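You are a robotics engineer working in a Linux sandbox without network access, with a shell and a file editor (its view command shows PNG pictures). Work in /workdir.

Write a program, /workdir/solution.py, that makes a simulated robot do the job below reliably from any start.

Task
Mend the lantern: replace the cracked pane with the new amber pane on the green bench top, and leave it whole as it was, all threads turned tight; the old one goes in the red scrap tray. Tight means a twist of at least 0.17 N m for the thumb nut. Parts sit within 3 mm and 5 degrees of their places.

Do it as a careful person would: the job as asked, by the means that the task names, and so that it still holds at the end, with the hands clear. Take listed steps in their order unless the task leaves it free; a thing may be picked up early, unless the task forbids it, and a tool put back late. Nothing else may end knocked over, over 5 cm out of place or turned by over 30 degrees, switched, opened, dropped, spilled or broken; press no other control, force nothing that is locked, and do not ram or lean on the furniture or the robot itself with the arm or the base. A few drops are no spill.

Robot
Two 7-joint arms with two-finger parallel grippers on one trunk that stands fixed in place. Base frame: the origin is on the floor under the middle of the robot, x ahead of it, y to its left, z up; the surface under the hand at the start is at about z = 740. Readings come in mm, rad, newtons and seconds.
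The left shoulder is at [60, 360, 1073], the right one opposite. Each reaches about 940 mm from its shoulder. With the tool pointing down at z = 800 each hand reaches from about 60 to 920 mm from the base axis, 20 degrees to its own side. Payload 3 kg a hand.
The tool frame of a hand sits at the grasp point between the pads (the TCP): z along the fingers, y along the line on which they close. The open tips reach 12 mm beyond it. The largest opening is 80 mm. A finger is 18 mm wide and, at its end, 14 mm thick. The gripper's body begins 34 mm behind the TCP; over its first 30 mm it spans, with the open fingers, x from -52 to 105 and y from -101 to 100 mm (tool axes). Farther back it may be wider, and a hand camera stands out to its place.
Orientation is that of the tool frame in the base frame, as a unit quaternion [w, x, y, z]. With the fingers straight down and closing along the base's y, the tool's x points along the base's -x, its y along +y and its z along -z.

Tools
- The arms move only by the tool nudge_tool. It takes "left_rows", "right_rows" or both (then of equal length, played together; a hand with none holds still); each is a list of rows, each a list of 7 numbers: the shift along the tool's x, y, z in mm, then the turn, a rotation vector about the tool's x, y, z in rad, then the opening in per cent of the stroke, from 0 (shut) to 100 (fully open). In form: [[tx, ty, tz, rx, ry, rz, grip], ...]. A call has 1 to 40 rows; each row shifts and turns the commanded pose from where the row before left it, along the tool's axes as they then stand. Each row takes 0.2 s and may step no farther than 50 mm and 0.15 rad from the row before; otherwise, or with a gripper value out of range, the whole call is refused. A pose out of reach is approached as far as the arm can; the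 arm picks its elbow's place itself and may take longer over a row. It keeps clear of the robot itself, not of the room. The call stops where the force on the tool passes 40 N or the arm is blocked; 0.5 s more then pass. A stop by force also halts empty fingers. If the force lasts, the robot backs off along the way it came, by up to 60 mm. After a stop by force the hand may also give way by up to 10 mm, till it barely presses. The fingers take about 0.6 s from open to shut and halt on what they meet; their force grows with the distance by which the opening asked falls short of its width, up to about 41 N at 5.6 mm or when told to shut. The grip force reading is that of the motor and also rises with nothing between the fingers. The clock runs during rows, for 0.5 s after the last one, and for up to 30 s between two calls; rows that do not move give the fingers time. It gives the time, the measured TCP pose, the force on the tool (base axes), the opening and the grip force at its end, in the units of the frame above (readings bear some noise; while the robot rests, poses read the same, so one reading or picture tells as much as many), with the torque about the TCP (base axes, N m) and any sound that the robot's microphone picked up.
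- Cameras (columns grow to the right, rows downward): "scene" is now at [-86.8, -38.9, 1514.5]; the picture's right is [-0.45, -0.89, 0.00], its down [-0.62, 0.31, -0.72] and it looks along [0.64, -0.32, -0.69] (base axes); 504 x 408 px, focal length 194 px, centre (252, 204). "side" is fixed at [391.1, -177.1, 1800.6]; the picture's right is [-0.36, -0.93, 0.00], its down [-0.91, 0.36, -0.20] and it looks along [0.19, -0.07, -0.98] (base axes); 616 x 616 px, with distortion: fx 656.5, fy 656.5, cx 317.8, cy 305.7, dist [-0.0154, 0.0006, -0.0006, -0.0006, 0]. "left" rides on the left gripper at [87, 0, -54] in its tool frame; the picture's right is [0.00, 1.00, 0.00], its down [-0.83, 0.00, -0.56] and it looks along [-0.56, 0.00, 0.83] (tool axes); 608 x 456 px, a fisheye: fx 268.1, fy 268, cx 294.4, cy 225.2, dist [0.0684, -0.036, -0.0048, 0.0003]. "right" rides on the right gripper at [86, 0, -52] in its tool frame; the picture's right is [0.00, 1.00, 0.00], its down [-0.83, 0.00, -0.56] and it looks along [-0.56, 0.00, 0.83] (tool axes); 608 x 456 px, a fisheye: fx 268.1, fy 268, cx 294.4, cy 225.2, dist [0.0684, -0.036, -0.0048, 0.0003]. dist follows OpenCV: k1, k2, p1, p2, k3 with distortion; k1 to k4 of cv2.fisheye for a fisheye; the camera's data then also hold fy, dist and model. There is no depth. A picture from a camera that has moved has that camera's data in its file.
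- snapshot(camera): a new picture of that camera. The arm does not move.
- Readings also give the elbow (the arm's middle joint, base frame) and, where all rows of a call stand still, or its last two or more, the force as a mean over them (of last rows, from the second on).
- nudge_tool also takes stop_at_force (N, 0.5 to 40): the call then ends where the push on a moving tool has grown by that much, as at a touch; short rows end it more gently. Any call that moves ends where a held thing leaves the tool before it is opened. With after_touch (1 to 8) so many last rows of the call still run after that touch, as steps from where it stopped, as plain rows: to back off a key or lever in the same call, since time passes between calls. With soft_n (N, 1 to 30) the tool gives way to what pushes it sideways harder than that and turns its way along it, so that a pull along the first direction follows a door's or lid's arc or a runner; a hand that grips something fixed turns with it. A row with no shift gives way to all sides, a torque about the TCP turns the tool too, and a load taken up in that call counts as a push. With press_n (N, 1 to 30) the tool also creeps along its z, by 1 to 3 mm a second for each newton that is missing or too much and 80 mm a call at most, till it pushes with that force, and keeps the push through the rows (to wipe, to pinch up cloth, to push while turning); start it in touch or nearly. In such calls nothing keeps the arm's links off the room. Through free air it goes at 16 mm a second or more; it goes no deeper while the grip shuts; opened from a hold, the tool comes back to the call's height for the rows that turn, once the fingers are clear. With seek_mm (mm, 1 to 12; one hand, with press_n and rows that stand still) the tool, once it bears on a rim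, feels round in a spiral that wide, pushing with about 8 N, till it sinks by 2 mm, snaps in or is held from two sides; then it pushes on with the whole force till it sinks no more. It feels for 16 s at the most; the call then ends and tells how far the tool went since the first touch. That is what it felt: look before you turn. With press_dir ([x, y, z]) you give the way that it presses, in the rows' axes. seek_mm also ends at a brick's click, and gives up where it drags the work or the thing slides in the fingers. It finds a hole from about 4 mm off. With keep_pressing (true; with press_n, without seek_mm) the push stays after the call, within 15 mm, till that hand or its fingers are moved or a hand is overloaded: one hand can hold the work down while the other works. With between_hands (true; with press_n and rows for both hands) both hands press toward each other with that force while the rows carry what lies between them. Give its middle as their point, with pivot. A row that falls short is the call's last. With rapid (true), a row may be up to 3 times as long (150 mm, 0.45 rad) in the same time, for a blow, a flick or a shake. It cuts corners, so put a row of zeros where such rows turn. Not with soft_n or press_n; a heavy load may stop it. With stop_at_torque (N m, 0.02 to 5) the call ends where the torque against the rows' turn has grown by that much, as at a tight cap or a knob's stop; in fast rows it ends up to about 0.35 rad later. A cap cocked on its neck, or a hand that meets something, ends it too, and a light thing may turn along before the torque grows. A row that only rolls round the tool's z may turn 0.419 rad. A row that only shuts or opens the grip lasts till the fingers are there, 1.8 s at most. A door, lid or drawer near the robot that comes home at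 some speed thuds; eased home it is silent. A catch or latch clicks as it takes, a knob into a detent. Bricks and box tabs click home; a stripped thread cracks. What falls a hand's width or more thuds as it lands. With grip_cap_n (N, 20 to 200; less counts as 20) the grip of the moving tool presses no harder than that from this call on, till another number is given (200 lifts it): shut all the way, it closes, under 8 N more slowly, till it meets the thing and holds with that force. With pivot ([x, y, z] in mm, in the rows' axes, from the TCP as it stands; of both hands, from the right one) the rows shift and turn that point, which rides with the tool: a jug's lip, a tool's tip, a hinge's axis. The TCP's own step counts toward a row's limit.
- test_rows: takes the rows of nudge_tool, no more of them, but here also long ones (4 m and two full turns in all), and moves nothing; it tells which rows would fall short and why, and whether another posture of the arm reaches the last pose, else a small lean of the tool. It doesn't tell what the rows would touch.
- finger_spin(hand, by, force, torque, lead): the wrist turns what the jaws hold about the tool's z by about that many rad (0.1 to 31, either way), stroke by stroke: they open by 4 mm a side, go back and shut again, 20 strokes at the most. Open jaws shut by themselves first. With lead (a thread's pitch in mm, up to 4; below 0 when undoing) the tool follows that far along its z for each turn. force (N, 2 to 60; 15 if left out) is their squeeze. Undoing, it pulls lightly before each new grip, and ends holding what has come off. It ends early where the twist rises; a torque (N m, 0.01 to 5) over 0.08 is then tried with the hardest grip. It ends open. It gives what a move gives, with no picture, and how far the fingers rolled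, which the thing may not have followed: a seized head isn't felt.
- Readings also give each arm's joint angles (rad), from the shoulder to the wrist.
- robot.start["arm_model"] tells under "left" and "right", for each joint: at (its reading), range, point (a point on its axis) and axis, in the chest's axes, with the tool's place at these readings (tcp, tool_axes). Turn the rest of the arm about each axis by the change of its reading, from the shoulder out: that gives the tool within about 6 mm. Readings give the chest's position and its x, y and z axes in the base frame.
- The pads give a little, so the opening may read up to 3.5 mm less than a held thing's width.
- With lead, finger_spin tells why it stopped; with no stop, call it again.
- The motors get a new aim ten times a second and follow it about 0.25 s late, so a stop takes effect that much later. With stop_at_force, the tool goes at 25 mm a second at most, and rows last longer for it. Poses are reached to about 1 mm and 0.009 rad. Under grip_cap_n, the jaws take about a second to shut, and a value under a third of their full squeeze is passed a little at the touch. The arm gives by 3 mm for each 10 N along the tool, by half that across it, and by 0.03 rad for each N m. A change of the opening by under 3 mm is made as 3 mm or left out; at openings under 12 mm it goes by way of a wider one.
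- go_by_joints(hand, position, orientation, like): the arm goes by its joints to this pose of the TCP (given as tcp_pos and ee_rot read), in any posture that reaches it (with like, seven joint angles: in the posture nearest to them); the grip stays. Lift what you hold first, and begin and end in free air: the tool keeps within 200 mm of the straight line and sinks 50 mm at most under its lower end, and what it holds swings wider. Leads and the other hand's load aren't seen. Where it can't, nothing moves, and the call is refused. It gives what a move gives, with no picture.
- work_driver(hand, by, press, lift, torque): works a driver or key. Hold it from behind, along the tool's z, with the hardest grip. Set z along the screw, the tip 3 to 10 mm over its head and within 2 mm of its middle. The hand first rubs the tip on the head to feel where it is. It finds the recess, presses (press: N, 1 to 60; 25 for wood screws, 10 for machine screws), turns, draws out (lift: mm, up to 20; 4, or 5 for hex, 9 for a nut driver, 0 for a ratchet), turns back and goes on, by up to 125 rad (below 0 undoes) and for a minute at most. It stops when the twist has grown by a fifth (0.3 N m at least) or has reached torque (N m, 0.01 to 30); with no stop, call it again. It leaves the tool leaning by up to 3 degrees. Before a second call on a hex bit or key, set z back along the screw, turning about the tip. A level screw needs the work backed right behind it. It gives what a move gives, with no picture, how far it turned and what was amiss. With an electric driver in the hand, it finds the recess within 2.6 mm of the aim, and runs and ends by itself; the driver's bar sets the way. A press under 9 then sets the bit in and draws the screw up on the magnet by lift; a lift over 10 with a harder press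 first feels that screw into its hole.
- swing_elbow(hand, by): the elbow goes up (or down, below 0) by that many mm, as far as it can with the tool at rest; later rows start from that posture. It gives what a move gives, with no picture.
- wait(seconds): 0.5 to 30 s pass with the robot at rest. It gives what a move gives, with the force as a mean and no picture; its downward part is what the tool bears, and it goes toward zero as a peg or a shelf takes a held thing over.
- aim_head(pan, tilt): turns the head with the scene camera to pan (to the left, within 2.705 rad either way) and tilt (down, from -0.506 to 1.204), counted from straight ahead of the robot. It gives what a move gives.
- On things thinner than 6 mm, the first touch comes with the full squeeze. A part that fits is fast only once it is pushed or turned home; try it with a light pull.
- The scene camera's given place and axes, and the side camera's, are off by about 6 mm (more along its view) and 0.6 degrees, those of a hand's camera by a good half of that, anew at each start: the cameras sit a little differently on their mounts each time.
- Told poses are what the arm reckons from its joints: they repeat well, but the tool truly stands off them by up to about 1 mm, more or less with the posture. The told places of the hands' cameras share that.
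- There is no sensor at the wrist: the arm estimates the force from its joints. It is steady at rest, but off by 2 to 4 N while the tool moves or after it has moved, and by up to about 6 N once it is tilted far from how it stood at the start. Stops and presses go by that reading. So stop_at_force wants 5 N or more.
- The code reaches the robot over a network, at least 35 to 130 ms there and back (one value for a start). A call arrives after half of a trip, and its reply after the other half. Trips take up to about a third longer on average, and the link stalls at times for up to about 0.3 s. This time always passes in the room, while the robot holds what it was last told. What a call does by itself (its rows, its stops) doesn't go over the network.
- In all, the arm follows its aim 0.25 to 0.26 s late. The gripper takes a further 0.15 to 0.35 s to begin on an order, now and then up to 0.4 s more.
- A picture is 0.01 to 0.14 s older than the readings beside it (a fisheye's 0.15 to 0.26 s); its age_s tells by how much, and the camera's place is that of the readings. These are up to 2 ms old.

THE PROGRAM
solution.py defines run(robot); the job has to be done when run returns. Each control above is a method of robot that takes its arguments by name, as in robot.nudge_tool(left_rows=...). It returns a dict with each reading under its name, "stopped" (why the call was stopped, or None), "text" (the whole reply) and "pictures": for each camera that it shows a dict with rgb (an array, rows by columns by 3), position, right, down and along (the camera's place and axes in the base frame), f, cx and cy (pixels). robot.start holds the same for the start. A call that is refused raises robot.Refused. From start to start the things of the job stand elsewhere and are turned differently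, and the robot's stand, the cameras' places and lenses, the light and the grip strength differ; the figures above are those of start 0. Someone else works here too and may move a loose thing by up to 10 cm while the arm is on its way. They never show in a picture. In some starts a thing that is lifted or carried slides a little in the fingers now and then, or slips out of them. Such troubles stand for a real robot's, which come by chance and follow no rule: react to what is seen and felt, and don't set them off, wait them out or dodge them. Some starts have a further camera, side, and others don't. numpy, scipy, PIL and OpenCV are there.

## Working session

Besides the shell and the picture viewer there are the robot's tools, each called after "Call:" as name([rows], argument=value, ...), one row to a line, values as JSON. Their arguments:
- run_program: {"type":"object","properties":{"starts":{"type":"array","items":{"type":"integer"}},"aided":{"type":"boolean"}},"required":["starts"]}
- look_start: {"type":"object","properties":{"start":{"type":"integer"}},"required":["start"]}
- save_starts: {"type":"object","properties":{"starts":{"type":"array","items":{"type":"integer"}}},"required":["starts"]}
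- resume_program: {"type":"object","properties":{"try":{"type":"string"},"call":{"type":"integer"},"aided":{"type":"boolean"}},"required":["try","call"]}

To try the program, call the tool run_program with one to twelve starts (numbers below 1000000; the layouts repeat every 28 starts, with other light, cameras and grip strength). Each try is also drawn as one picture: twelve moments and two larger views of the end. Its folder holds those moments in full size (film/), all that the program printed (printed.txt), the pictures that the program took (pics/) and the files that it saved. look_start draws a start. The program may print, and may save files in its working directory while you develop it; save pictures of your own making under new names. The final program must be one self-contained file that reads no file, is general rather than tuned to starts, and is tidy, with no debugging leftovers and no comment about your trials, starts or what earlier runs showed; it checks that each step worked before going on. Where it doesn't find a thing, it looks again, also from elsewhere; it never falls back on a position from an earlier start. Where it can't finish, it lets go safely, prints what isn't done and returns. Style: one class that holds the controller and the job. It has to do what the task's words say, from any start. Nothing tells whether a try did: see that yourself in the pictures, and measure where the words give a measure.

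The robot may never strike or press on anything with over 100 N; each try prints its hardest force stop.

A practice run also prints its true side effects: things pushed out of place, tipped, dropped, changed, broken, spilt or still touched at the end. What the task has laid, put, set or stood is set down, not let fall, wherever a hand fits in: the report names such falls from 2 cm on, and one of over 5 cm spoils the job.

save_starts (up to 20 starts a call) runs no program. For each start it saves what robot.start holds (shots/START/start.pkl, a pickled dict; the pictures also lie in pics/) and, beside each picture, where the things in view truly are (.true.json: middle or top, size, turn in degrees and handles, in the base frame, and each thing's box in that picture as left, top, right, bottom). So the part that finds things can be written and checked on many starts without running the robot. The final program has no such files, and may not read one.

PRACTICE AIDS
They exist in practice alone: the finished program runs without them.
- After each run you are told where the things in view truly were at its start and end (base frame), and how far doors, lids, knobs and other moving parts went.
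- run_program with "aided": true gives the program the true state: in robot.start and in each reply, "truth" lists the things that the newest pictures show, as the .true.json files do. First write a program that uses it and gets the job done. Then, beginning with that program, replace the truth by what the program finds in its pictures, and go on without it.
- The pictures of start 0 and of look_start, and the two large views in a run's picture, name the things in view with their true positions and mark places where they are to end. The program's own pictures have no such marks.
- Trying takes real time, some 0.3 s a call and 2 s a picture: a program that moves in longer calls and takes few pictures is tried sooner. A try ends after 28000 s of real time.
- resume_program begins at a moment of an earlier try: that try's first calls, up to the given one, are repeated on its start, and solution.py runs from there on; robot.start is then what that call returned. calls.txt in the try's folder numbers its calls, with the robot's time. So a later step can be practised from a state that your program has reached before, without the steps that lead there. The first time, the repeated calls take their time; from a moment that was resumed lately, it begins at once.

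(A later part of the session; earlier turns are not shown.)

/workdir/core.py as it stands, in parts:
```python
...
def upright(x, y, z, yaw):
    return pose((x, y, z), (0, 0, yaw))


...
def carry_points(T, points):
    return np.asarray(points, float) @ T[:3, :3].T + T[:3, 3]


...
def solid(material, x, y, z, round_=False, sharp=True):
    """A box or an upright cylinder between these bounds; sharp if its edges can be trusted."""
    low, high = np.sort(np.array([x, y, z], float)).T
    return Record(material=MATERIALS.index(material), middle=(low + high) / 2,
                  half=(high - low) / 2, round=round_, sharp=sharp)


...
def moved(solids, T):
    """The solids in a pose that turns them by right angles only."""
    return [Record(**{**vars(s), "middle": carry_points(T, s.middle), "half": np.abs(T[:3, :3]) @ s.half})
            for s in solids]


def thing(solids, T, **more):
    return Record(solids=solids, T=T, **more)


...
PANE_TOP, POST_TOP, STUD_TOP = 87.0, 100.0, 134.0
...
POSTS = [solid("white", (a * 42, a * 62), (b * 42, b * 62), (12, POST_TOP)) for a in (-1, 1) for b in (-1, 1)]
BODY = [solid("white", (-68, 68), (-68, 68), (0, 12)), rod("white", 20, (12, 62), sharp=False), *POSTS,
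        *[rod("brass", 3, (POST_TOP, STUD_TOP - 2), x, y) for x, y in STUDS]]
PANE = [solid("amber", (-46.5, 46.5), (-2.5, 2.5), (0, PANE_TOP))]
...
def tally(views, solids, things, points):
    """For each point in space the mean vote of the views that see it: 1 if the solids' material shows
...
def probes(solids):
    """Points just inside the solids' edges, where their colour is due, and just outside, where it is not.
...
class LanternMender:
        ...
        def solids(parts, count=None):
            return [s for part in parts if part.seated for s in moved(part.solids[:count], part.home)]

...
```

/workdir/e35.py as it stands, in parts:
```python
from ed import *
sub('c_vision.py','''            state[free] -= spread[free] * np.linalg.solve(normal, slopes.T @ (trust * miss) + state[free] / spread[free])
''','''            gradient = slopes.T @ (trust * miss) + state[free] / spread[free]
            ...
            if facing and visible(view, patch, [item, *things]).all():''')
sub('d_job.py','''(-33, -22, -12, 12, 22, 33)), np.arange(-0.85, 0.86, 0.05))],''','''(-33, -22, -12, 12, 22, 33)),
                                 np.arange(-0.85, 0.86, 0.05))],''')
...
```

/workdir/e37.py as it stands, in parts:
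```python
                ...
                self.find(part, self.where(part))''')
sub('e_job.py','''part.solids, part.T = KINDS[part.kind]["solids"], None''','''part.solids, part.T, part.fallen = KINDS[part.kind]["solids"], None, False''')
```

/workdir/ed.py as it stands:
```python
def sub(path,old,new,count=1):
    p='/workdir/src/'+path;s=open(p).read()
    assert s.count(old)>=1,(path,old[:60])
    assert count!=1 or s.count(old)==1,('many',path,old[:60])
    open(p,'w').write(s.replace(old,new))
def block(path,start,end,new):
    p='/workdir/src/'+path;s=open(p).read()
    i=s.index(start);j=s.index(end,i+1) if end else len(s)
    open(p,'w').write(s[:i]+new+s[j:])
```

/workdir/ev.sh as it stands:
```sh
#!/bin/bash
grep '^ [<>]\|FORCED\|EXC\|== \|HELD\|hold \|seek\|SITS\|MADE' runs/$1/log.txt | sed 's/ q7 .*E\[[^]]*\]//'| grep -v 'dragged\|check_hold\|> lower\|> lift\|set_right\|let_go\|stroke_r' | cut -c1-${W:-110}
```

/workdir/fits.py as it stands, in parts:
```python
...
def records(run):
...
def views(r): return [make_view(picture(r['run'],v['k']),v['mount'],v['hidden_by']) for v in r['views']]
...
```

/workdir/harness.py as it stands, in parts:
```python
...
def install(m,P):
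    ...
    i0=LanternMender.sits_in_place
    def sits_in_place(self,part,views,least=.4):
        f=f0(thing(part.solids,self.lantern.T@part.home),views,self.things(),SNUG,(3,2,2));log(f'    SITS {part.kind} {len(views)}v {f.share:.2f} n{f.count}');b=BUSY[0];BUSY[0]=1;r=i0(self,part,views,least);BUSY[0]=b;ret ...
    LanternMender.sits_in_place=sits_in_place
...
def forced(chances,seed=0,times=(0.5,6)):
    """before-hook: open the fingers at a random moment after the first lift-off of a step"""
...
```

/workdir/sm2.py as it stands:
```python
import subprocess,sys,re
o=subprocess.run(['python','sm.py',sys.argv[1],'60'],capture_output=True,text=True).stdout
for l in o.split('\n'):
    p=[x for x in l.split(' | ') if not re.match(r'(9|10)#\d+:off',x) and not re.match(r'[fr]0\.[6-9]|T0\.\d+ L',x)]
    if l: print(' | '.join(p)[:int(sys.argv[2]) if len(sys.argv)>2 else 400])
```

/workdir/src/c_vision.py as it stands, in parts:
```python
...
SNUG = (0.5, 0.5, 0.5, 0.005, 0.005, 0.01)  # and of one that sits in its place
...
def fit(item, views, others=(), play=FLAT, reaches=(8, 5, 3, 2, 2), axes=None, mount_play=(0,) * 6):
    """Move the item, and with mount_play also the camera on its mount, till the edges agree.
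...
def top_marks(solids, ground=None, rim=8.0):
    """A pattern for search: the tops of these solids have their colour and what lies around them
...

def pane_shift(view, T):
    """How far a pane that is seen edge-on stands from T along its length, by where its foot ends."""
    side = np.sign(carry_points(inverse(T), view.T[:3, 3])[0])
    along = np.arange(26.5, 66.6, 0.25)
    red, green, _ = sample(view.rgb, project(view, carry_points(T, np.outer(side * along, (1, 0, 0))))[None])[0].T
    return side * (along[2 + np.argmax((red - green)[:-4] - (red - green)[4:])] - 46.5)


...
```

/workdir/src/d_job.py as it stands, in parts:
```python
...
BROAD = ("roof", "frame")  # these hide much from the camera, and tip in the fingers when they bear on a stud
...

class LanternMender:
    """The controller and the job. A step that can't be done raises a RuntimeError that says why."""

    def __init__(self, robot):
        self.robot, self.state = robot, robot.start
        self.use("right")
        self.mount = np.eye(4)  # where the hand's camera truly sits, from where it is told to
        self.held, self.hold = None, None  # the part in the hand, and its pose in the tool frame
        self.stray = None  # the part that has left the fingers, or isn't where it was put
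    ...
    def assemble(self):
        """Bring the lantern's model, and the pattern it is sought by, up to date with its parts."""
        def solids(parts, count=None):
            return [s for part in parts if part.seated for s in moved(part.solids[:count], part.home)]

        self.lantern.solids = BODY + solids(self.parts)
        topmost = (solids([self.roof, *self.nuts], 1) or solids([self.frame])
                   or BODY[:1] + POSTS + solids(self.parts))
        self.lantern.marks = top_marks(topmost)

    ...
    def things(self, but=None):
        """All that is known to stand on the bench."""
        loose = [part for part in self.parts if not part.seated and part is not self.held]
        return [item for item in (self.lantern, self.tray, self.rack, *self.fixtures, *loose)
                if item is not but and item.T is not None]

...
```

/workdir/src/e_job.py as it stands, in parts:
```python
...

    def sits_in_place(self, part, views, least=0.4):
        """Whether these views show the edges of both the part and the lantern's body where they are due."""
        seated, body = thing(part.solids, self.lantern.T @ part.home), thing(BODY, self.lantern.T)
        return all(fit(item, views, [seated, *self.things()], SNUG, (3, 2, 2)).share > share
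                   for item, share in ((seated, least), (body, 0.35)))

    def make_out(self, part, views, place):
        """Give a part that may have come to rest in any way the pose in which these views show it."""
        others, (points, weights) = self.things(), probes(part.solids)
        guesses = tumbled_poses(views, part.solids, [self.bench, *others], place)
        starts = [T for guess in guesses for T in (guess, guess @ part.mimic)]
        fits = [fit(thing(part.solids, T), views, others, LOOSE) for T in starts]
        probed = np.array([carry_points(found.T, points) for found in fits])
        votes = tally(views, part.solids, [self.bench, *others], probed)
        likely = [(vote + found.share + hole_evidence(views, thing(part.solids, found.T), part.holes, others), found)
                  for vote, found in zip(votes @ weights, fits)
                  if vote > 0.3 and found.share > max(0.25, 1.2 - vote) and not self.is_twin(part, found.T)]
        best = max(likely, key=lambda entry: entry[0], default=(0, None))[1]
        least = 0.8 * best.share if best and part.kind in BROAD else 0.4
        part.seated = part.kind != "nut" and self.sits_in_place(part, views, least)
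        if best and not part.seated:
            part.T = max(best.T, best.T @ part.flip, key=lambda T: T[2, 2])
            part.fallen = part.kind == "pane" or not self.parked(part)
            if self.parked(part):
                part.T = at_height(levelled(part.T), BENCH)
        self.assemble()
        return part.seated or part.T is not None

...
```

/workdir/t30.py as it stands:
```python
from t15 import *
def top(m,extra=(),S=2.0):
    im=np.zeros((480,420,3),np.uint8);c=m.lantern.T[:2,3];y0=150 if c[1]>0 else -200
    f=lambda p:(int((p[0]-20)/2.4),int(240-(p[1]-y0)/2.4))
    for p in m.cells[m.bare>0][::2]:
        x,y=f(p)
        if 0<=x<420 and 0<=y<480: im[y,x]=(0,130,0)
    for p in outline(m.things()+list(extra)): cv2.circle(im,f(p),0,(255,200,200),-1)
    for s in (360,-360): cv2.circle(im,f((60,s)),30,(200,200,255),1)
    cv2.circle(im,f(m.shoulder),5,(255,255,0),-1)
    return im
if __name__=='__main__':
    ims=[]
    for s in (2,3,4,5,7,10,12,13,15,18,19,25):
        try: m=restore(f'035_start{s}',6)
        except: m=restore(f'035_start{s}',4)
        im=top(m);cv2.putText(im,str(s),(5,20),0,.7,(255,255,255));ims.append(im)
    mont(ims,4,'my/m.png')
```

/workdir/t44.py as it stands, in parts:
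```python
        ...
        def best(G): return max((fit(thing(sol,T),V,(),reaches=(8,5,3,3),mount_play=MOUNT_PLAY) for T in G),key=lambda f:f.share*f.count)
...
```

Call:
run_program(starts=[260,261,262,266,267,268,272,273], aided=true)

```text
start 260: the program ran to its end; ended at 474 s after 205 calls; force stops 0; side effects: none; picture: runs/073_start260/film.png
truly, at the start (base frame, mm): white lantern middle [569.0, 240.0, 807.0], turned -90.0 degrees; amber pane middle [569.0, 188.0, 795.0], turned 0.0 degrees; amber pane middle [866.0, 11.0, 791.0], turned -45.0 degrees; lantern frame middle [569.0, 240.0, 847.0], turned -90.0 degrees; lantern roof middle [569.0, 240.0, 878.0], turned -90.0 degrees; thumb nut middle [517.0, 293.0, 871.0], turned -90.0 degrees; thumb nut middle [621.0, 188.0, 871.0], turned -90.0 degrees; cracked pane middle [517.0, 241.0, 795.0], turned -90.0 degrees; red scrap tray top [699.0, -25.0, 744.0], turned -135.0 degrees; leaflet middle [711.0, 419.0, 885.0], turned -38.0 degrees; red scrap tray middle [699.0, -25.0, 752.0], turned -135.0 degrees
truly, at the end (base frame, mm): white lantern middle [570.0, 242.0, 807.0], turned -91.0 degrees; amber pane middle [623.0, 241.0, 795.0], turned -91.0 degrees; amber pane middle [571.0, 294.0, 795.0], turned -1.0 degrees; amber pane middle [569.0, 190.0, 795.0], turned -1.0 degrees; amber pane middle [518.0, 244.0, 795.0], turned -91.0 degrees; lantern frame middle [464.0, 409.0, 747.0], turned -45.0 degrees; lantern roof middle [386.0, 248.0, 764.0], turned -135.0 degrees; thumb nut middle [578.0, 89.0, 751.0], turned 126.0 degrees; thumb nut middle [515.0, 105.0, 751.0], turned 125.0 degrees; cracked pane middle [700.0, -23.0, 746.0], turned -30.0 degrees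; red scrap tray top [699.0, -25.0, 744.0], turned -135.0 degrees; leaflet middle [711.0, 419.0, 885.0], turned -38.0 degrees; red scrap tray middle [699.0, -25.0, 752.0], turned -135.0 degrees
The lantern is mended.

start 261: the program ran to its end; ended at 459 s after 202 calls; force stops 0; side effects: none; picture: runs/073_start261/film.png
truly, at the start (base frame, mm): white lantern middle [669.0, 48.0, 807.0], turned -33.0 degrees; amber pane middle [626.0, 76.0, 795.0], turned 57.0 degrees; amber pane middle [866.0, -60.0, 791.0], turned -45.0 degrees; lantern frame middle [669.0, 48.0, 847.0], turned -33.0 degrees; lantern roof middle [669.0, 48.0, 878.0], turned -33.0 degrees; thumb nut middle [597.0, 33.0, 871.0], turned -33.0 degrees; thumb nut middle [741.0, 63.0, 871.0], turned -33.0 degrees; cracked pane middle [641.0, 4.0, 795.0], turned -33.0 degrees; red scrap tray top [778.0, -170.0, 744.0], turned -45.0 degrees; leaflet middle [670.0, 388.0, 885.0], turned -48.0 degrees; red scrap tray middle [778.0, -170.0, 752.0], turned -45.0 degrees
truly, at the end (base frame, mm): white lantern middle [669.0, 48.0, 807.0], turned -32.0 degrees; amber pane middle [696.0, 92.0, 795.0], turned -33.0 degrees; amber pane middle [625.0, 76.0, 795.0], turned 57.0 degrees; amber pane middle [713.0, 20.0, 795.0], turned 58.0 degrees; amber pane middle [640.0, 4.0, 795.0], turned 148.0 degrees; lantern frame middle [374.0, 232.0, 747.0], turned -30.0 degrees; lantern roof middle [517.0, 135.0, 764.0], turned -30.0 degrees; thumb nut middle [645.0, 216.0, 751.0], turned -164.0 degrees; thumb nut middle [517.0, -9.0, 751.0], turned 130.0 degrees; cracked pane middle [785.0, -174.0, 746.0], turned -120.0 degrees; red scrap tray top [778.0, -170.0, 744.0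], turned -45.0 degrees; red scrap tray middle [778.0, -170.0, 752.0], turned -45.0 degrees; leaflet middle [670.0, 388.0, 885.0], turned -48.0 degrees
The lantern is mended.

start 262: the program ran to its end; ended at 510 s after 244 calls; force stops 0; side effects: none; picture: runs/073_start262/film.png
truly, at the start (base frame, mm): white lantern middle [616.0, 270.0, 807.0], turned -9.0 degrees; amber pane middle [565.0, 278.0, 795.0], turned 81.0 degrees; amber pane middle [866.0, 11.0, 791.0], turned -45.0 degrees; lantern frame middle [616.0, 270.0, 847.0], turned -9.0 degrees; lantern roof middle [616.0, 270.0, 878.0], turned -9.0 degrees; thumb nut middle [556.0, 227.0, 871.0], turned -9.0 degrees; thumb nut middle [676.0, 313.0, 871.0], turned -9.0 degrees; cracked pane middle [608.0, 219.0, 795.0], turned -9.0 degrees; red scrap tray top [772.0, -61.0, 744.0], turned 120.0 degrees; leaflet middle [700.0, 452.0, 885.0], turned -44.0 degrees; light switch rocker middle [520.0, 732.0, 1193.0], turned to 7.0 degrees (shut -7.0, open 7.0)
truly, at the end (base frame, mm): white lantern middle [618.0, 270.0, 807.0], turned -6.0 degrees; amber pane middle [624.0, 322.0, 795.0], turned -6.0 degrees; amber pane middle [566.0, 276.0, 795.0], turned 83.0 degrees; amber pane middle [669.0, 263.0, 795.0], turned 84.0 degrees; amber pane middle [611.0, 218.0, 795.0], turned -6.0 degrees; lantern frame middle [592.0, 87.0, 747.0], turned -15.0 degrees; lantern roof middle [432.0, 294.0, 764.0], turned 0.0 degrees; thumb nut middle [544.0, 423.0, 751.0], turned -142.0 degrees; thumb nut middle [481.0, 182.0, 751.0], turned 142.0 degrees; cracked pane middle [769.0, -63.0, 746.0], turned -60.0 degrees; red scrap tray top [768.0, -63.0, 744.0], turned 120.0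 degrees; leaflet middle [700.0, 452.0, 885.0], turned -44.0 degrees; red scrap tray middle [768.0, -63.0, 752.0], turned 120.0 degrees
truly, parts that move: light switch rocker turns from -7 (shut) to 7 (open) degrees: 7 at the start, 7 to 7 on the way, 7 at the end
The lantern is mended.

start 266: the program ran to its end; ended at 428 s after 178 calls; force stops 0; side effects: none; picture: runs/073_start266/film.png
truly, at the start (base frame, mm): white lantern middle [539.0, -212.0, 807.0], turned -75.0 degrees; amber pane middle [525.0, -162.0, 795.0], turned 15.0 degrees; amber pane middle [552.0, -262.0, 795.0], turned 15.0 degrees; amber pane middle [570.0, -555.0, 791.0], turned -90.0 degrees; lantern frame middle [539.0, -212.0, 847.0], turned -75.0 degrees; lantern roof middle [539.0, -212.0, 878.0], turned -75.0 degrees; thumb nut middle [475.0, -176.0, 871.0], turned -75.0 degrees; thumb nut middle [602.0, -248.0, 871.0], turned -75.0 degrees; cracked pane middle [488.0, -226.0, 795.0], turned -75.0 degrees; red scrap tray top [445.0, -496.0, 744.0], turned 168.0 degrees; red scrap tray middle [445.0, -496.0, 752.0], turned 168.0 degrees; leaflet middle [734.0, -123.0, 885.0], turned -89.0 degrees
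truly, at the end (base frame, mm): white lantern middle [538.0, -211.0, 807.0], turned -74.0 degrees; amber pane middle [588.0, -196.0, 795.0], turned -73.0 degrees; amber pane middle [523.0, -161.0, 795.0], turned 16.0 degrees; amber pane middle [553.0, -261.0, 795.0], turned 17.0 degrees; amber pane middle [495.0, -512.0, 761.0], turned -95.0 degrees; lantern frame middle [691.0, -444.0, 747.0], turned 180.0 degrees; lantern roof middle [499.0, -28.0, 764.0], turned -90.0 degrees; thumb nut middle [562.0, -346.0, 751.0], turned 69.0 degrees; thumb nut middle [404.0, -234.0, 751.0], turned -6.0 degrees; cracked pane middle [446.0, -506.0, 746.0], turned 3.0 degrees; red scrap tray top [445.0, -501.0, 744.0], turned 168.0 degrees; red scrap tray middle [445.0, -501.0, 752.0], turned 168.0 degrees
The lantern is mended.

start 267: the program ran to its end; ended at 587 s after 264 calls; force stops 0; side effects: none; picture: runs/073_start267/film.png
truly, at the start (base frame, mm): white lantern middle [593.0, -220.0, 807.0], turned -61.0 degrees; amber pane middle [568.0, -175.0, 795.0], turned 29.0 degrees; amber pane middle [618.0, -266.0, 795.0], turned 29.0 degrees; amber pane middle [570.0, -605.0, 791.0], turned -90.0 degrees; lantern frame middle [593.0, -220.0, 847.0], turned -61.0 degrees; lantern roof middle [593.0, -220.0, 878.0], turned -61.0 degrees; thumb nut middle [522.0, -200.0, 871.0], turned -61.0 degrees; thumb nut middle [664.0, -240.0, 871.0], turned -61.0 degrees; cracked pane middle [547.0, -246.0, 795.0], turned -61.0 degrees; red scrap tray top [423.0, -524.0, 744.0], turned -47.0 degrees; leaflet middle [769.0, -150.0, 885.0], turned -90.0 degrees; red scrap tray middle [423.0, -524.0, 752.0], turned -47.0 degrees; light switch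 rocker middle [835.0, 150.0, 1193.0], turned to 7.0 degrees (shut -7.0, open 7.0)
truly, at the end (base frame, mm): white lantern middle [597.0, -221.0, 807.0], turned -61.0 degrees; amber pane middle [643.0, -195.0, 795.0], turned -61.0 degrees; amber pane middle [572.0, -176.0, 795.0], turned 30.0 degrees; amber pane middle [624.0, -266.0, 795.0], turned 29.0 degrees; amber pane middle [617.0, -435.0, 742.0], turned 34.0 degrees; lantern frame middle [505.0, -68.0, 747.0], turned -60.0 degrees; lantern roof middle [426.0, -293.0, 764.0], turned -75.0 degrees; thumb nut middle [538.0, -388.0, 751.0], turned 2.0 degrees; thumb nut middle [600.0, -370.0, 751.0], turned -136.0 degrees; cracked pane middle [418.0, -529.0, 746.0], turned -47.0 degrees; red scrap tray top [423.0, -524.0, 744.0], turned -47.0 degrees; red scrap tray middle [423.0, -524.0, 752.0], turned -47.0 degrees
truly, parts that move: light switch rocker turns from -7 (shut) to 7 (open) degrees: 7 at the start, 7 to 7 on the way, 7 at the end
Stopped: the new pane lies where the fingers can't get round it. Not done: put in the new pane.

start 268: the program ran to its end; ended at 635 s after 249 calls; force stops 0; side effects: none; picture: runs/073_start268/film.png
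truly, at the start (base frame, mm): white lantern middle [528.0, -316.0, 807.0], turned -106.0 degrees; amber pane middle [542.0, -266.0, 795.0], turned -16.0 degrees; amber pane middle [513.0, -366.0, 795.0], turned -16.0 degrees; amber pane middle [620.0, -505.0, 791.0], turned -90.0 degrees; lantern frame middle [528.0, -316.0, 847.0], turned -106.0 degrees; lantern roof middle [528.0, -316.0, 878.0], turned -106.0 degrees; thumb nut middle [493.0, -251.0, 871.0], turned -106.0 degrees; thumb nut middle [563.0, -380.0, 871.0], turned -106.0 degrees; cracked pane middle [478.0, -301.0, 795.0], turned -106.0 degrees; red scrap tray top [480.0, -520.0, 744.0], turned -90.0 degrees; red scrap tray middle [480.0, -520.0, 752.0], turned -90.0 degrees; leaflet middle [794.0, -144.0, 885.0], turned -91.0 degrees
truly, at the end (base frame, mm): white lantern middle [527.0, -314.0, 807.0], turned -106.0 degrees; amber pane middle [578.0, -328.0, 795.0], turned -106.0 degrees; amber pane middle [542.0, -264.0, 795.0], turned -16.0 degrees; amber pane middle [513.0, -364.0, 795.0], turned -16.0 degrees; amber pane middle [525.0, -506.0, 761.0], turned -79.0 degrees; lantern frame middle [505.0, 45.0, 747.0], turned -90.0 degrees; lantern roof middle [568.0, -132.0, 764.0], turned -90.0 degrees; thumb nut middle [439.0, -163.0, 751.0], turned -68.0 degrees; thumb nut middle [408.0, -228.0, 751.0], turned -52.0 degrees; cracked pane middle [479.0, -524.0, 746.0], turned 165.0 degrees; red scrap tray top [480.0, -520.0, 744.0], turned -90.0 degrees; red scrap tray middle [480.0, -520.0, 752.0], turned -90.0 degrees
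Stopped: the new pane can't be found. Not done: put in the new pane.

start 272: the program ran to its end; ended at 466 s after 198 calls; force stops 0; side effects: none; picture: runs/073_start272/film.png
truly, at the start (base frame, mm): white lantern middle [480.0, -256.0, 807.0], turned -119.0 degrees; amber pane middle [525.0, -281.0, 795.0], turned -119.0 degrees; amber pane middle [455.0, -302.0, 795.0], turned -29.0 degrees; amber pane middle [570.0, -605.0, 791.0], turned -90.0 degrees; lantern frame middle [480.0, -256.0, 847.0], turned -119.0 degrees; lantern roof middle [480.0, -256.0, 878.0], turned -119.0 degrees; thumb nut middle [459.0, -186.0, 871.0], turned -119.0 degrees; thumb nut middle [500.0, -327.0, 871.0], turned -119.0 degrees; cracked pane middle [434.0, -231.0, 795.0], turned -119.0 degrees; red scrap tray top [430.0, -620.0, 744.0], turned -90.0 degrees; red scrap tray middle [430.0, -620.0, 752.0], turned -90.0 degrees; leaflet middle [667.0, -238.0, 885.0], turned -93.0 degrees
truly, at the end (base frame, mm): white lantern middle [478.0, -256.0, 807.0], turned -118.0 degrees; amber pane middle [524.0, -280.0, 795.0], turned -118.0 degrees; amber pane middle [502.0, -210.0, 795.0], turned -28.0 degrees; amber pane middle [453.0, -302.0, 795.0], turned -28.0 degrees; amber pane middle [432.0, -232.0, 795.0], turned 62.0 degrees; lantern frame middle [504.0, -441.0, 747.0], turned -90.0 degrees; lantern roof middle [472.0, -56.0, 764.0], turned -30.0 degrees; thumb nut middle [408.0, -377.0, 751.0], turned -32.0 degrees; thumb nut middle [359.0, -185.0, 751.0], turned -86.0 degrees; cracked pane middle [432.0, -612.0, 746.0], turned 165.0 degrees; red scrap tray top [430.0, -620.0, 744.0], turned -90.0 degrees; leaflet middle [667.0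, -238.0, 885.0], turned -93.0 degrees; red scrap tray middle [430.0, -620.0, 752.0], turned -90.0 degrees
The lantern is mended.

start 273: the program ran to its end; ended at 501 s after 221 calls; force stops 0; side effects: none; picture: runs/073_start273/film.png
truly, at the start (base frame, mm): white lantern middle [588.0, -133.0, 807.0], turned -29.0 degrees; amber pane middle [543.0, -108.0, 795.0], turned 61.0 degrees; amber pane middle [620.0, -505.0, 791.0], turned -90.0 degrees; lantern frame middle [588.0, -133.0, 847.0], turned -29.0 degrees; lantern roof middle [588.0, -133.0, 878.0], turned -29.0 degrees; thumb nut middle [518.0, -153.0, 871.0], turned -29.0 degrees; thumb nut middle [659.0, -114.0, 871.0], turned -29.0 degrees; cracked pane middle [563.0, -179.0, 795.0], turned -29.0 degrees; red scrap tray top [491.0, -456.0, 744.0], turned -126.0 degrees; leaflet middle [795.0, -50.0, 885.0], turned -95.0 degrees; red scrap tray middle [491.0, -456.0, 752.0], turned -126.0 degrees
truly, at the end (base frame, mm): white lantern middle [586.0, -135.0, 807.0], turned -28.0 degrees; amber pane middle [611.0, -89.0, 795.0], turned -29.0 degrees; amber pane middle [540.0, -110.0, 795.0], turned 62.0 degrees; amber pane middle [632.0, -159.0, 795.0], turned 62.0 degrees; amber pane middle [561.0, -180.0, 795.0], turned -28.0 degrees; lantern frame middle [676.0, -350.0, 747.0], turned -30.0 degrees; lantern roof middle [484.0, 35.0, 764.0], turned -45.0 degrees; thumb nut middle [580.0, -285.0, 751.0], turned 72.0 degrees; thumb nut middle [517.0, -254.0, 751.0], turned -145.0 degrees; cracked pane middle [491.0, -462.0, 746.0], turned -21.0 degrees; red scrap tray top [491.0, -456.0, 744.0], turned -126.0 degrees; leaflet middle [795.0, -50.0, 885.0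], turned -95.0 degrees; red scrap tray middle [491.0, -456.0, 752.0], turned -126.0 degrees
The lantern is mended.
```

```bash
cd /workdir && python sm2.py 073 300; for s in 266 268; do ./ev.sh 073_start$s | sed -n '/step 6/,$p' | cut -c1-190 | head -24; done;  grep -B12 "MADE" runs/073_start266/log.txt | grep -E "snap|sight" | cut -c1-150
```

```text
start260 T0.45 L0.45 | p0.20 | 6#177:pane z791 e2.1 t1/3 q1.5 | p0.73 
start261 T0.55 L0.55 | p0.04 | 6#172:pane z790 e1.2 t0/0 q1.66 | p0.56 
start262 T0.45 L0.45 | p0.12 | 6#217:pane z802 e1.8 t77/77 q1.57 | p0.50 
start266 p0.48 | 6#178:pane z796 e288.6 t0/90 q0.99 S 
start267 p0.25 | 6#239:pane z790 e0.8 t1/0 q1.45 | 6#245:Astray('the new pane slipped out of the fingers') put_on pick_up r | p0.19 | 6#262:pane z741 e0.7 t90/90 q1.94 | 6#262:("the new pane lies where the fingers can't get round 
start268 p0.14 | 
    6#177:MADE pane 4 False best (1.02,0.42) TRUE [([525,-506,761],-79,102),([479,-524,746],165,90)] | p0.15 | 
    6#191:MADE pane 4 False best (0.61,0.3) TRUE [([525,-506,761],-79,102),([479,-524,746],165,90)] | p0.14 | 
    6#207:MADE pane 4 False best (1.01,0.41) TRUE [([525,-506,761],-79,102),([479,-524,746],165,90)] | p0.40 | 
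    6#223:MADE pane 4 False best (1.07,0.42) TRUE [([525,-506,761],-79,102),([479,-524,746],165,90)] | p0.16 | 
    6#231:MADE pane 4 False best (0.28,0.08) TRUE [([525,-506,761],-79,102),([479,-524,746],165,90)] | p0.10 | 
    6#247:MADE pane 4 False best (1.09,0.43) TRUE [([525,-506,761],-79,102),([479,-524,746],165,90)] 12
start272 p0.09 | 6#174:pane z791 e0.6 t1/0 q1.45 | p0.52 
start273 4#144:off [-0. -0.76 -8.02] tilt 1 0 | p0.09 | 6#197:pane z798 e1.9 t10/11 q1.46 | p0.72 
== step 6 put in the new pane call 154 t 374 real 418 cpu 37
 > take the new pane
 > seat
  FORCED drop pane (543.0,-442.4,969.5 yaw95.8 tilt0.4)
EXC Astray('the new pane forced') put_on seat travel follow play lose
 > recover
 > find the new pane 
    SITS pane 4v 0.48 n32
    MADE pane 4 [487.4, -224.7, 795.5] yaw-73 tilt0 seated1 best (0.99, 0.39) TRUE [([495.0, -512.0, 761.0], -
== step 6 put in the new pane call 178 t 428 real 474 cpu 46
== end call 178 t 428 real 474 cpu 46
== step 6 put in the new pane call 153 t 365 real 407 cpu 38
 > take the new pane
 > seat
  FORCED drop pane (592.3,-463.9,970.5 yaw122.1 tilt0.3)
EXC Astray('the new pane forced') put_on seat travel follow play lose
 > recover
 > find the new pane 
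    SITS pane 4v 0.14 n11
    MADE pane 4 False best (1.02, 0.42) TRUE [([525.0, -506.0, 761.0], -79.0, 102), ([479.0, -524.0, 746.0], 1
    SITS pane 4v 0.15 n15
    MADE pane 4 False best (0.61, 0.3) TRUE [([525.0, -506.0, 761.0], -79.0, 102), ([479.0, -524.0, 746.0], 16
    SITS pane 4v 0.14 n11
    MADE pane 4 False best (1.01, 0.41) TRUE [([525.0, -506.0, 761.0], -79.0, 102), ([479.0, -524.0, 746.0], 1
    SITS pane 4v 0.40 n37
    MADE pane 4 False best (1.07, 0.42) TRUE [([525.0, -506.0, 761.0], -79.0, 102), ([479.0, -524.0, 746.0], 1
    SITS pane 4v 0.16 n25
    MADE pane 4 False best (0.28, 0.08) TRUE [([525.0, -506.0, 761.0], -79.0, 102), ([479.0, -524.0, 746.0], 1
    SITS pane 4v 0.10 n7
    MADE pane 4 False best (1.09, 0.43) TRUE [([525.0, -506.0, 761.0], -79.0, 102), ([479.0, -524.0, 746.0], 1
 > give_up
== end call 249 t 635 real 647 cpu 81
  #170 snap [amber pane [495.0, -512.0, 761.0] yaw-95.0 tilt101] [cracked pane [446.0, -506.0, 746.0] yaw3.0 tilt90]
    sightings 4 [[529.0, -527.0, 771.0]]
  #172 snap [amber pane [495.0, -512.0, 761.0] yaw-95.0 tilt101] [cracked pane [446.0, -506.0, 746.0] yaw3.0 tilt90]
  #174 snap [amber pane [495.0, -512.0, 761.0] yaw-95.0 tilt101] [cracked pane [446.0, -506.0, 746.0] yaw3.0 tilt90]
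  #176 snap [amber pane [495.0, -512.0, 761.0] yaw-95.0 tilt101] [cracked pane [446.0, -506.0, 746.0] yaw3.0 tilt90]
  #178 snap [amber pane [495.0, -512.0, 761.0] yaw-95.0 tilt101] [cracked pane [446.0, -506.0, 746.0] yaw3.0 tilt90]
```

```bash
cd /workdir && cat fits.py; ls -t t*.py | head -5; sed -n 1,25p t47.py
```

```text
from dv import *
import json,glob
from PIL import Image
def records(run):
    f=open(f'/workdir/runs/{run}/fits.pkl','rb');R=[]
    while True:
        try: R.append(pickle.load(f))
        except EOFError: break
    for r in R:
        r['run']=run;s=r['item'].solids
        r['kind']={0:'?',1:'roof',2:'frame',3:'lantern',4:'pane',5:'nut',6:'tray'}[s[0].material]
    return R
def files(run):
    return sorted([f for f in glob.glob(f'/workdir/runs/{run}/pics/*.png') if not f.split('/')[-1].startswith('000')],key=lambda f:int(f.split('/')[-1].split('_')[0]))
def picture(run,k):
    f=files(run)[k-1];j=json.load(open(f[:-4]+'.json'));j['rgb']=np.array(Image.open(f).convert('RGB'));return j
def views(r): return [make_view(picture(r['run'],v['k']),v['mount'],v['hidden_by']) for v in r['views']]
def others(r): return r['a'][0] if r['a'] else r['k'].get('others',())
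t54.py
t53.py
t52.py
t51.py
t50.py
"""offline parking sequence"""
from t30 import *
import glob,time,copy,os
from multiprocessing import Pool
def load(run):
    m=restore(run,1)
    for p in m.parts: s=p.solids;vars(p).update(KINDS[p.kind]);p.solids=s
    return m
def go(a):
    run,seed=a;m=load(run);rng=np.random.default_rng(seed);t=time.process_time()
    if not all(n.seated for n in m.nuts): return run,seed,[(40,40,400)]*4,0
    m.roof.spot=m.frame.spot=None
    try: m.plan_parking()
    except RuntimeError: return run,seed,'NOPLAN',0
    t=time.process_time()-t;out=[];when=rng.integers(4) if seed else -1
    for k,part in enumerate([*m.nuts,m.roof,m.frame]):
        if k==when:
            for _ in range(200):
                T=shifted(m.lantern.T,rng.uniform(30,100)*heading(rng.uniform(0,7)));L=thing(BODY,T);o=outline([L])
                if min(distance_to(i,o).min() for i in m.things(but=m.lantern))>15 and (np.abs(carry_points(inverse(m.bench.T),o))[:,:2]<m.bench.solids[0].half[:2]-10).all():
                    cv2.fillConvexPoly(m.bare,footprint(thing(BODY,m.lantern.T),m.cells[0,0]),FILL);m.lantern.T=T;break
        G=m.usual_grasp(part)
        if G is None: return run,seed,out+['nograsp'],t
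        T=m.where(part)@G;m.held=part;m.hold=inverse(G);part.seated=False;m.assemble();m.aim=m.hover(raised(T,36));m.opening=0
        got=[]
```

```bash
cd /workdir && cat > t55.py <<'EOF'
from fits import *
import glob,re,sys
from multiprocessing import Pool
PTS=np.array([(x,y,PANE_TOP) for x in np.arange(-40,41,4.) for y in (-1,0,1)])
def load(f):
    R=[];f=open(f,'rb')
    while True:
        try: R.append(pickle.load(f))
        except EOFError: return R
def go(run):
    out=[]
    try: ck=pickle.load(open(f'runs/{run}/ck1.pkl','rb'))['vars']
    except Exception: return out
    home=ck['new_pane'].home;bench=ck['bench']
    def without(L):
        m=moved(PANE,home)[0];return thing([s for s in L.solids if not np.allclose(s.middle,m.middle)],L.T)
    R=records(run)
    for a,b in zip(R,R[1:]+[None]):
        if a['kind']=='lantern' and len(a['item'].solids)==12 and len(a['views'])==1 and len(a['views'][0]['hidden_by'])==1:
            V=views(a);L=thing(a['item'].solids,a['r'].T);T=L.T@home
            v=tally(V,PANE,[bench,without(L)],carry_points(T,PTS))
            e=fit(thing(PANE,T),V,[L],SNUG,(3,2,2)).share
            true=any(np.linalg.norm(np.array(t['centre'])-carry_points(T,PANE[0].middle))<5 for t in a['truth'] if 'pane' in t['name'])
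            out.append((run,a['views'][0]['n'],1,true,v.mean(),e))
    for r in load(f'runs/{run}/see.pkl'):
        if r['what']=='make' and r['kind']=='pane':
            r['run']=run;V=views(r);L=r['things'][1];T=L.T@home
            v=tally(V,PANE,r['things'],carry_points(T,PTS));e=fit(thing(PANE,T),V,r['things'],SNUG,(3,2,2)).share
            true=any(np.linalg.norm(np.array(t['centre'])-carry_points(T,PANE[0].middle))<5 for t in r['truth'] if 'pane' in t['name'])
            out.append((run,r['views'][0]['n'],len(V),true,v.mean(),e))
    return out
if __name__=='__main__':
    runs=[f.split('/')[1] for p in sys.argv[1:] for f in sorted(glob.glob(f'runs/{p}_*/fits.pkl'))]
    A=sum(Pool(2).map(go,runs),[])
    for many in (False,True):
        for true in (True,False):
            B=[a for a in A if (a[2]>1)==many and a[3]==true]
            if not B: continue
            print('multi' if many else 'single',true,len(B),'vote',np.percentile([b[4] for b in B],[0,5,25,50,95,100]).round(2),'edge',np.percentile([b[5] for b in B],[0,5,25,50,95,100]).round(2))
            print('   ',[(b[0],b[1],round(float(b[4]),2),round(float(b[5]),2)) for b in sorted(B,key=lambda b:b[4]*(1 if true else -1))[:4]])
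EOF
python t55.py 057 058 059 060 061 063 066 070 071 072 073
```

```text
single True 195 vote [-0.49 -0.02  0.76  0.9   1.    1.  ] edge [0.25 0.39 0.56 0.65 0.94 0.98]
    [('071_start243', 180, -0.49, 0.51), ('063_start215', 183, -0.37, 0.26), ('060_start173', 130, -0.25, 0.26), ('059_start145', 128, -0.24, 0.6)]
multi True 8 vote [0.52 0.58 0.7  0.75 0.85 0.87] edge [0.67 0.68 0.69 0.72 0.8  0.8 ]
    [('066_start199', 185, 0.52, 0.67), ('070_start235', 192, 0.68, 0.73), ('072_start257', 152, 0.71, 0.8), ('063_start220', 148, 0.72, 0.69)]
multi False 14 vote [-0.63 -0.52 -0.36 -0.3  -0.1  -0.04] edge [0.04 0.07 0.1  0.15 0.43 0.48]
    [('073_start273', 191, -0.04, 0.09), ('073_start267', 233, -0.14, 0.25), ('073_start272', 168, -0.21, 0.09), ('073_start266', 172, -0.24, 0.48)]
```

```bash
cd /workdir && sed -i 's/^PTS=.*/PTS=np.array([[(x,y,PANE_TOP) for x in np.arange(-40,41,4.)] for y in range(-3,4)])/; s/true,v.mean(),e/true,v.mean(1).max(),e/' t55.py && python t55.py 057 058 059 060 061 063 066 070 071 072 073
```

```text
single True 195 vote [0.   0.43 0.76 0.9  1.   1.  ] edge [0.25 0.39 0.56 0.65 0.94 0.98]
    [('060_start173', 130, 0.0, 0.26), ('063_start201', 202, 0.14, 0.26), ('063_start215', 183, 0.19, 0.26), ('070_start229', 181, 0.24, 0.6)]
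multi True 8 vote [0.57 0.62 0.75 0.82 0.89 0.9 ] edge [0.67 0.68 0.69 0.72 0.8  0.8 ]
    [('066_start199', 185, 0.57, 0.67), ('070_start235', 192, 0.71, 0.73), ('063_start220', 148, 0.76, 0.69), ('072_start257', 152, 0.8, 0.8)]
multi False 14 vote [-0.62 -0.49 -0.33 -0.26 -0.08 -0.02] edge [0.04 0.07 0.1  0.15 0.43 0.48]
    [('073_start273', 191, -0.02, 0.09), ('073_start267', 233, -0.11, 0.25), ('073_start262', 213, -0.17, 0.12), ('073_start272', 168, -0.2, 0.09)]
```

```bash
cd /workdir && cat > t56.py <<'EOF'
from fits import *
import glob,re,sys
from multiprocessing import Pool
from t55 import load
def tops(solids):
    P=probes(solids);return P[0][P[1]>0]
def go(run):
    out=[]
    R=records(run)
    for kind,S,n in (('frame',FRAME,16),('roof',ROOF,20)):
      home=upright(0,0,SEAT[kind],0);PTS=tops(S)
      istrue=lambda truth,T:any(np.linalg.norm(np.array(t['centre'])-carry_points(T,(0,0,7 if kind=='frame' else 24)))<4 for t in truth if kind in t['name'])
      for a in R:
        if a['kind']=='lantern' and len(a['item'].solids)==n and len(a['views'])==1 and len(a['views'][0]['hidden_by'])==1 and a['views'][0]['n']>170:
            V=views(a);L=thing(a['item'].solids[:-4],a['r'].T);T=L.T@home
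            if a['item'].solids[8].material!=(S[0].material): continue
            L=thing(a['item'].solids[:8]+a['item'].solids[12:],a['r'].T)
            v=tally(V,S,[thing([solid('bench',(-2e3,2e3),(-2e3,2e3),(700,740))],np.eye(4)),L],carry_points(T,PTS))
            e=fit(thing(S,T),V,[L],SNUG,(3,2,2)).share
            out.append((run,a['views'][0]['n'],1,istrue(a['truth'],T),v.mean(),e,kind))
      for r in load(f'runs/{run}/see.pkl'):
        if r['what']=='make' and r['kind']==kind:
            r['run']=run;V=views(r);L=r['things'][1];T=L.T@home
            v=tally(V,S,r['things'],carry_points(T,PTS));e=fit(thing(S,T),V,r['things'],SNUG,(3,2,2)).share
            out.append((run,r['views'][0]['n'],len(V),istrue(r['truth'],T),v.mean(),e,kind))
    return out
if __name__=='__main__':
    runs=[f.split('/')[1] for p in sys.argv[1:] for f in sorted(glob.glob(f'runs/{p}_*/see.pkl'))]
    A=sum(Pool(2).map(go,runs),[])
    for kind in ('frame','roof'):
     for many in (False,True):
        for true in (True,False):
            B=[a for a in A if (a[2]>1)==many and a[3]==true and a[6]==kind]
            if not B: continue
            print(kind,'multi' if many else 'single',true,len(B),'vote',np.percentile([b[4] for b in B],[0,5,25,50,95,100]).round(2),'edge',np.percentile([b[5] for b in B],[0,5,25,50,95,100]).round(2))
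            print('   ',[(b[0],b[1],round(float(b[4]),2),round(float(b[5]),2)) for b in sorted(B,key=lambda b:b[4]*(1 if true else -1))[:4]])
EOF
python t56.py 057 058 059 060 061 062 063 066 067 070 071 072
```

```text
frame single True 85 vote [0.69 0.73 0.78 0.8  0.87 0.89] edge [0.63 0.69 0.73 0.77 0.85 0.88]
    [('070_start229', 197, 0.69, 0.75), ('072_start257', 231, 0.71, 0.72), ('059_start145', 194, 0.72, 0.73), ('063_start201', 239, 0.72, 0.73)]
frame multi True 1 vote [0.73 0.73 0.73 0.73 0.73 0.73] edge [0.8 0.8 0.8 0.8 0.8 0.8]
    [('070_start232', 131, 0.73, 0.8)]
frame multi False 5 vote [-0.45 -0.41 -0.25 -0.21  0.28  0.4 ] edge [0.12 0.12 0.13 0.14 0.18 0.19]
    [('063_start209', 129, 0.4, 0.13), ('067_start218', 254, -0.21, 0.14), ('063_start220', 225, -0.21, 0.19), ('071_start241', 257, -0.25, 0.14)]
roof single True 79 vote [0.78 0.91 0.94 0.96 0.98 0.99] edge [0.64 0.66 0.72 0.76 0.86 0.96]
    [('071_start238', 223, 0.78, 0.72), ('070_start230', 198, 0.9, 0.71), ('066_start203', 285, 0.91, 0.77), ('072_start252', 252, 0.91, 0.84)]
roof multi True 2 vote [0.83 0.83 0.84 0.86 0.88 0.88] edge [0.73 0.73 0.74 0.75 0.78 0.78]
    [('060_start154', 244, 0.83, 0.73), ('071_start241', 154, 0.88, 0.78)]
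roof multi False 7 vote [-0.63 -0.62 -0.57 -0.53 -0.45 -0.43] edge [0.16 0.18 0.22 0.27 0.36 0.38]
    [('066_start212', 249, -0.43, 0.27), ('060_start153', 209, -0.47, 0.27), ('063_start204', 293, -0.5, 0.23), ('063_start220', 266, -0.53, 0.38)]
```

```bash
cd /workdir && cat > e38.py <<'EOF'
from ed import *
sub('c_vision.py','''def pane_shift(view, T):''','''def pane_shows(views, T, things):
    """Whether amber shows along the top of a pane at T, or a little to its side, where the things have none."""
    lines = [[(x, y, PANE_TOP) for x in range(-40, 41, 4)] for y in range(-3, 4)]
    return tally(views, PANE, things, carry_points(T, lines)).mean(1).max() > 0.35


def pane_shift(view, T):''')
block('e_job.py','    def sits_in_place(self','    def make_out(self','''    def sits_in_place(self, part, views, least=0.0):
        """Whether these views show the lantern's body where it is due, and the part in its place on it.
        Of a broad part, half of the edges have to agree, and the share least of them."""
        seated, body = thing(part.solids, self.lantern.T @ part.home), thing(BODY, self.lantern.T)
        rest = thing(BODY + seated_solids(other for other in self.parts if other is not part), self.lantern.T)
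        others = [rest, *self.things(but=self.lantern)]
        if fit(body, views, [seated, *others], SNUG, (3, 2, 2)).share < 0.35:
            return False
        if part.kind in BROAD:
            return fit(seated, views, others, SNUG, (3, 2, 2)).share > max(0.5, least)
        return pane_shows(views, seated.T, [self.bench, *others])

''')
sub('e_job.py','''        least = 0.8 * best.share if best and part.kind in BROAD else 0.4
        part.seated = part.kind != "nut" and self.sits_in_place(part, views, least)
''','''        part.seated = part.kind != "nut" and self.sits_in_place(part, views, 0.8 * best.share if best else 0)
''')
block('d_job.py','''        def solids(parts, count=None):''','''        self.lantern.marks = top_marks(topmost)''','''        self.lantern.solids = BODY + seated_solids(self.parts)
        topmost = (seated_solids([self.roof, *self.nuts], 1) or seated_solids([self.frame])
                   or BODY[:1] + POSTS + seated_solids(self.parts))
''')
sub('d_job.py','''class LanternMender:''','''def seated_solids(parts, count=None):
    """The solids, or the first count of them, of each of the parts that is seated, in the lantern's frame."""
    return [s for part in parts if part.seated for s in moved(part.solids[:count], part.home)]


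class LanternMender:''')
EOF
python e38.py && ./build.sh && sed -i 's/def sits_in_place(self,part,views,least=.4):/def sits_in_place(self,part,views,least=0):/; s/r=i0(self,part,views,least);BUSY\[0\]=b;return r/r=i0(self,part,views,least);BUSY[0]=b;log("    sits",r);return r/' harness.py && grep -n "def assemble" -A8 src/d_job.py && python pv.py 073_start268 164 168 172 176
```

```text
232:    def assemble(self):
233-        """Bring the lantern's model, and the pattern it is sought by, up to date with its parts."""
234-        self.lantern.solids = BODY + seated_solids(self.parts)
235-        topmost = (seated_solids([self.roof, *self.nuts], 1) or seated_solids([self.frame])
236-                   or BODY[:1] + POSTS + seated_solids(self.parts))
237-        self.lantern.marks = top_marks(topmost)
238-
239-    def where(self, part):
240-        return self.lantern.T @ part.home if part.seated else part.TTraceback (most recent call last):
  File "/workdir/pv.py", line 8, in <module>
    F=files(run);a=[Image.open(F[ks[int(c)]-1]) for c in sys.argv[2:]]
                                 ~~^^^^^^^^
KeyError: 164
```

View /workdir/my/v.png

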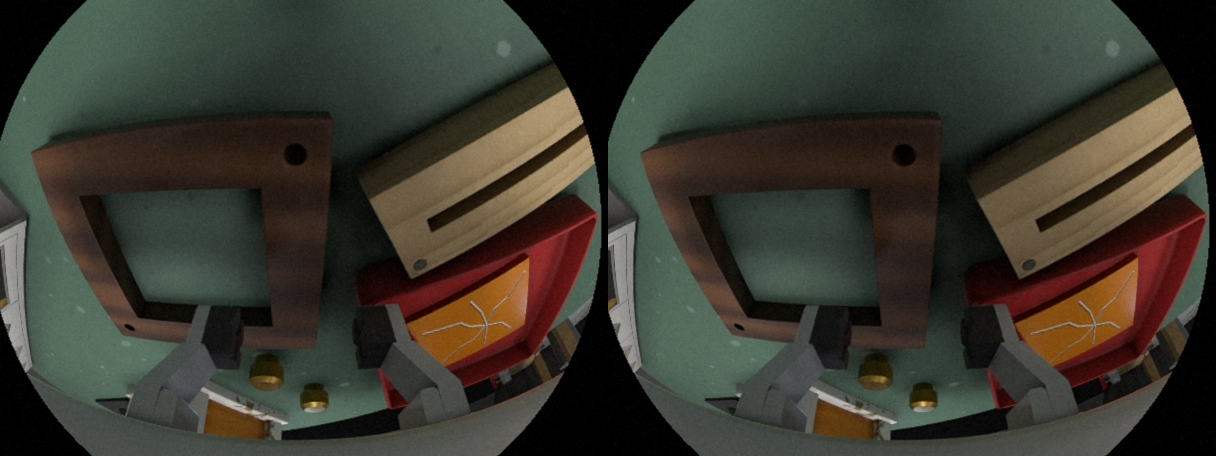

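```bash
cd /workdir && cat > solution.py <<'EOF'
import sys;sys.path.insert(0,"/workdir")
import harness
def run(robot):
    harness.run(robot,before=harness.forced({'nut':.35,'roof':.4,'frame':.4},times=(0.8,4.5)))
EOF
```

```text
(no output)
```

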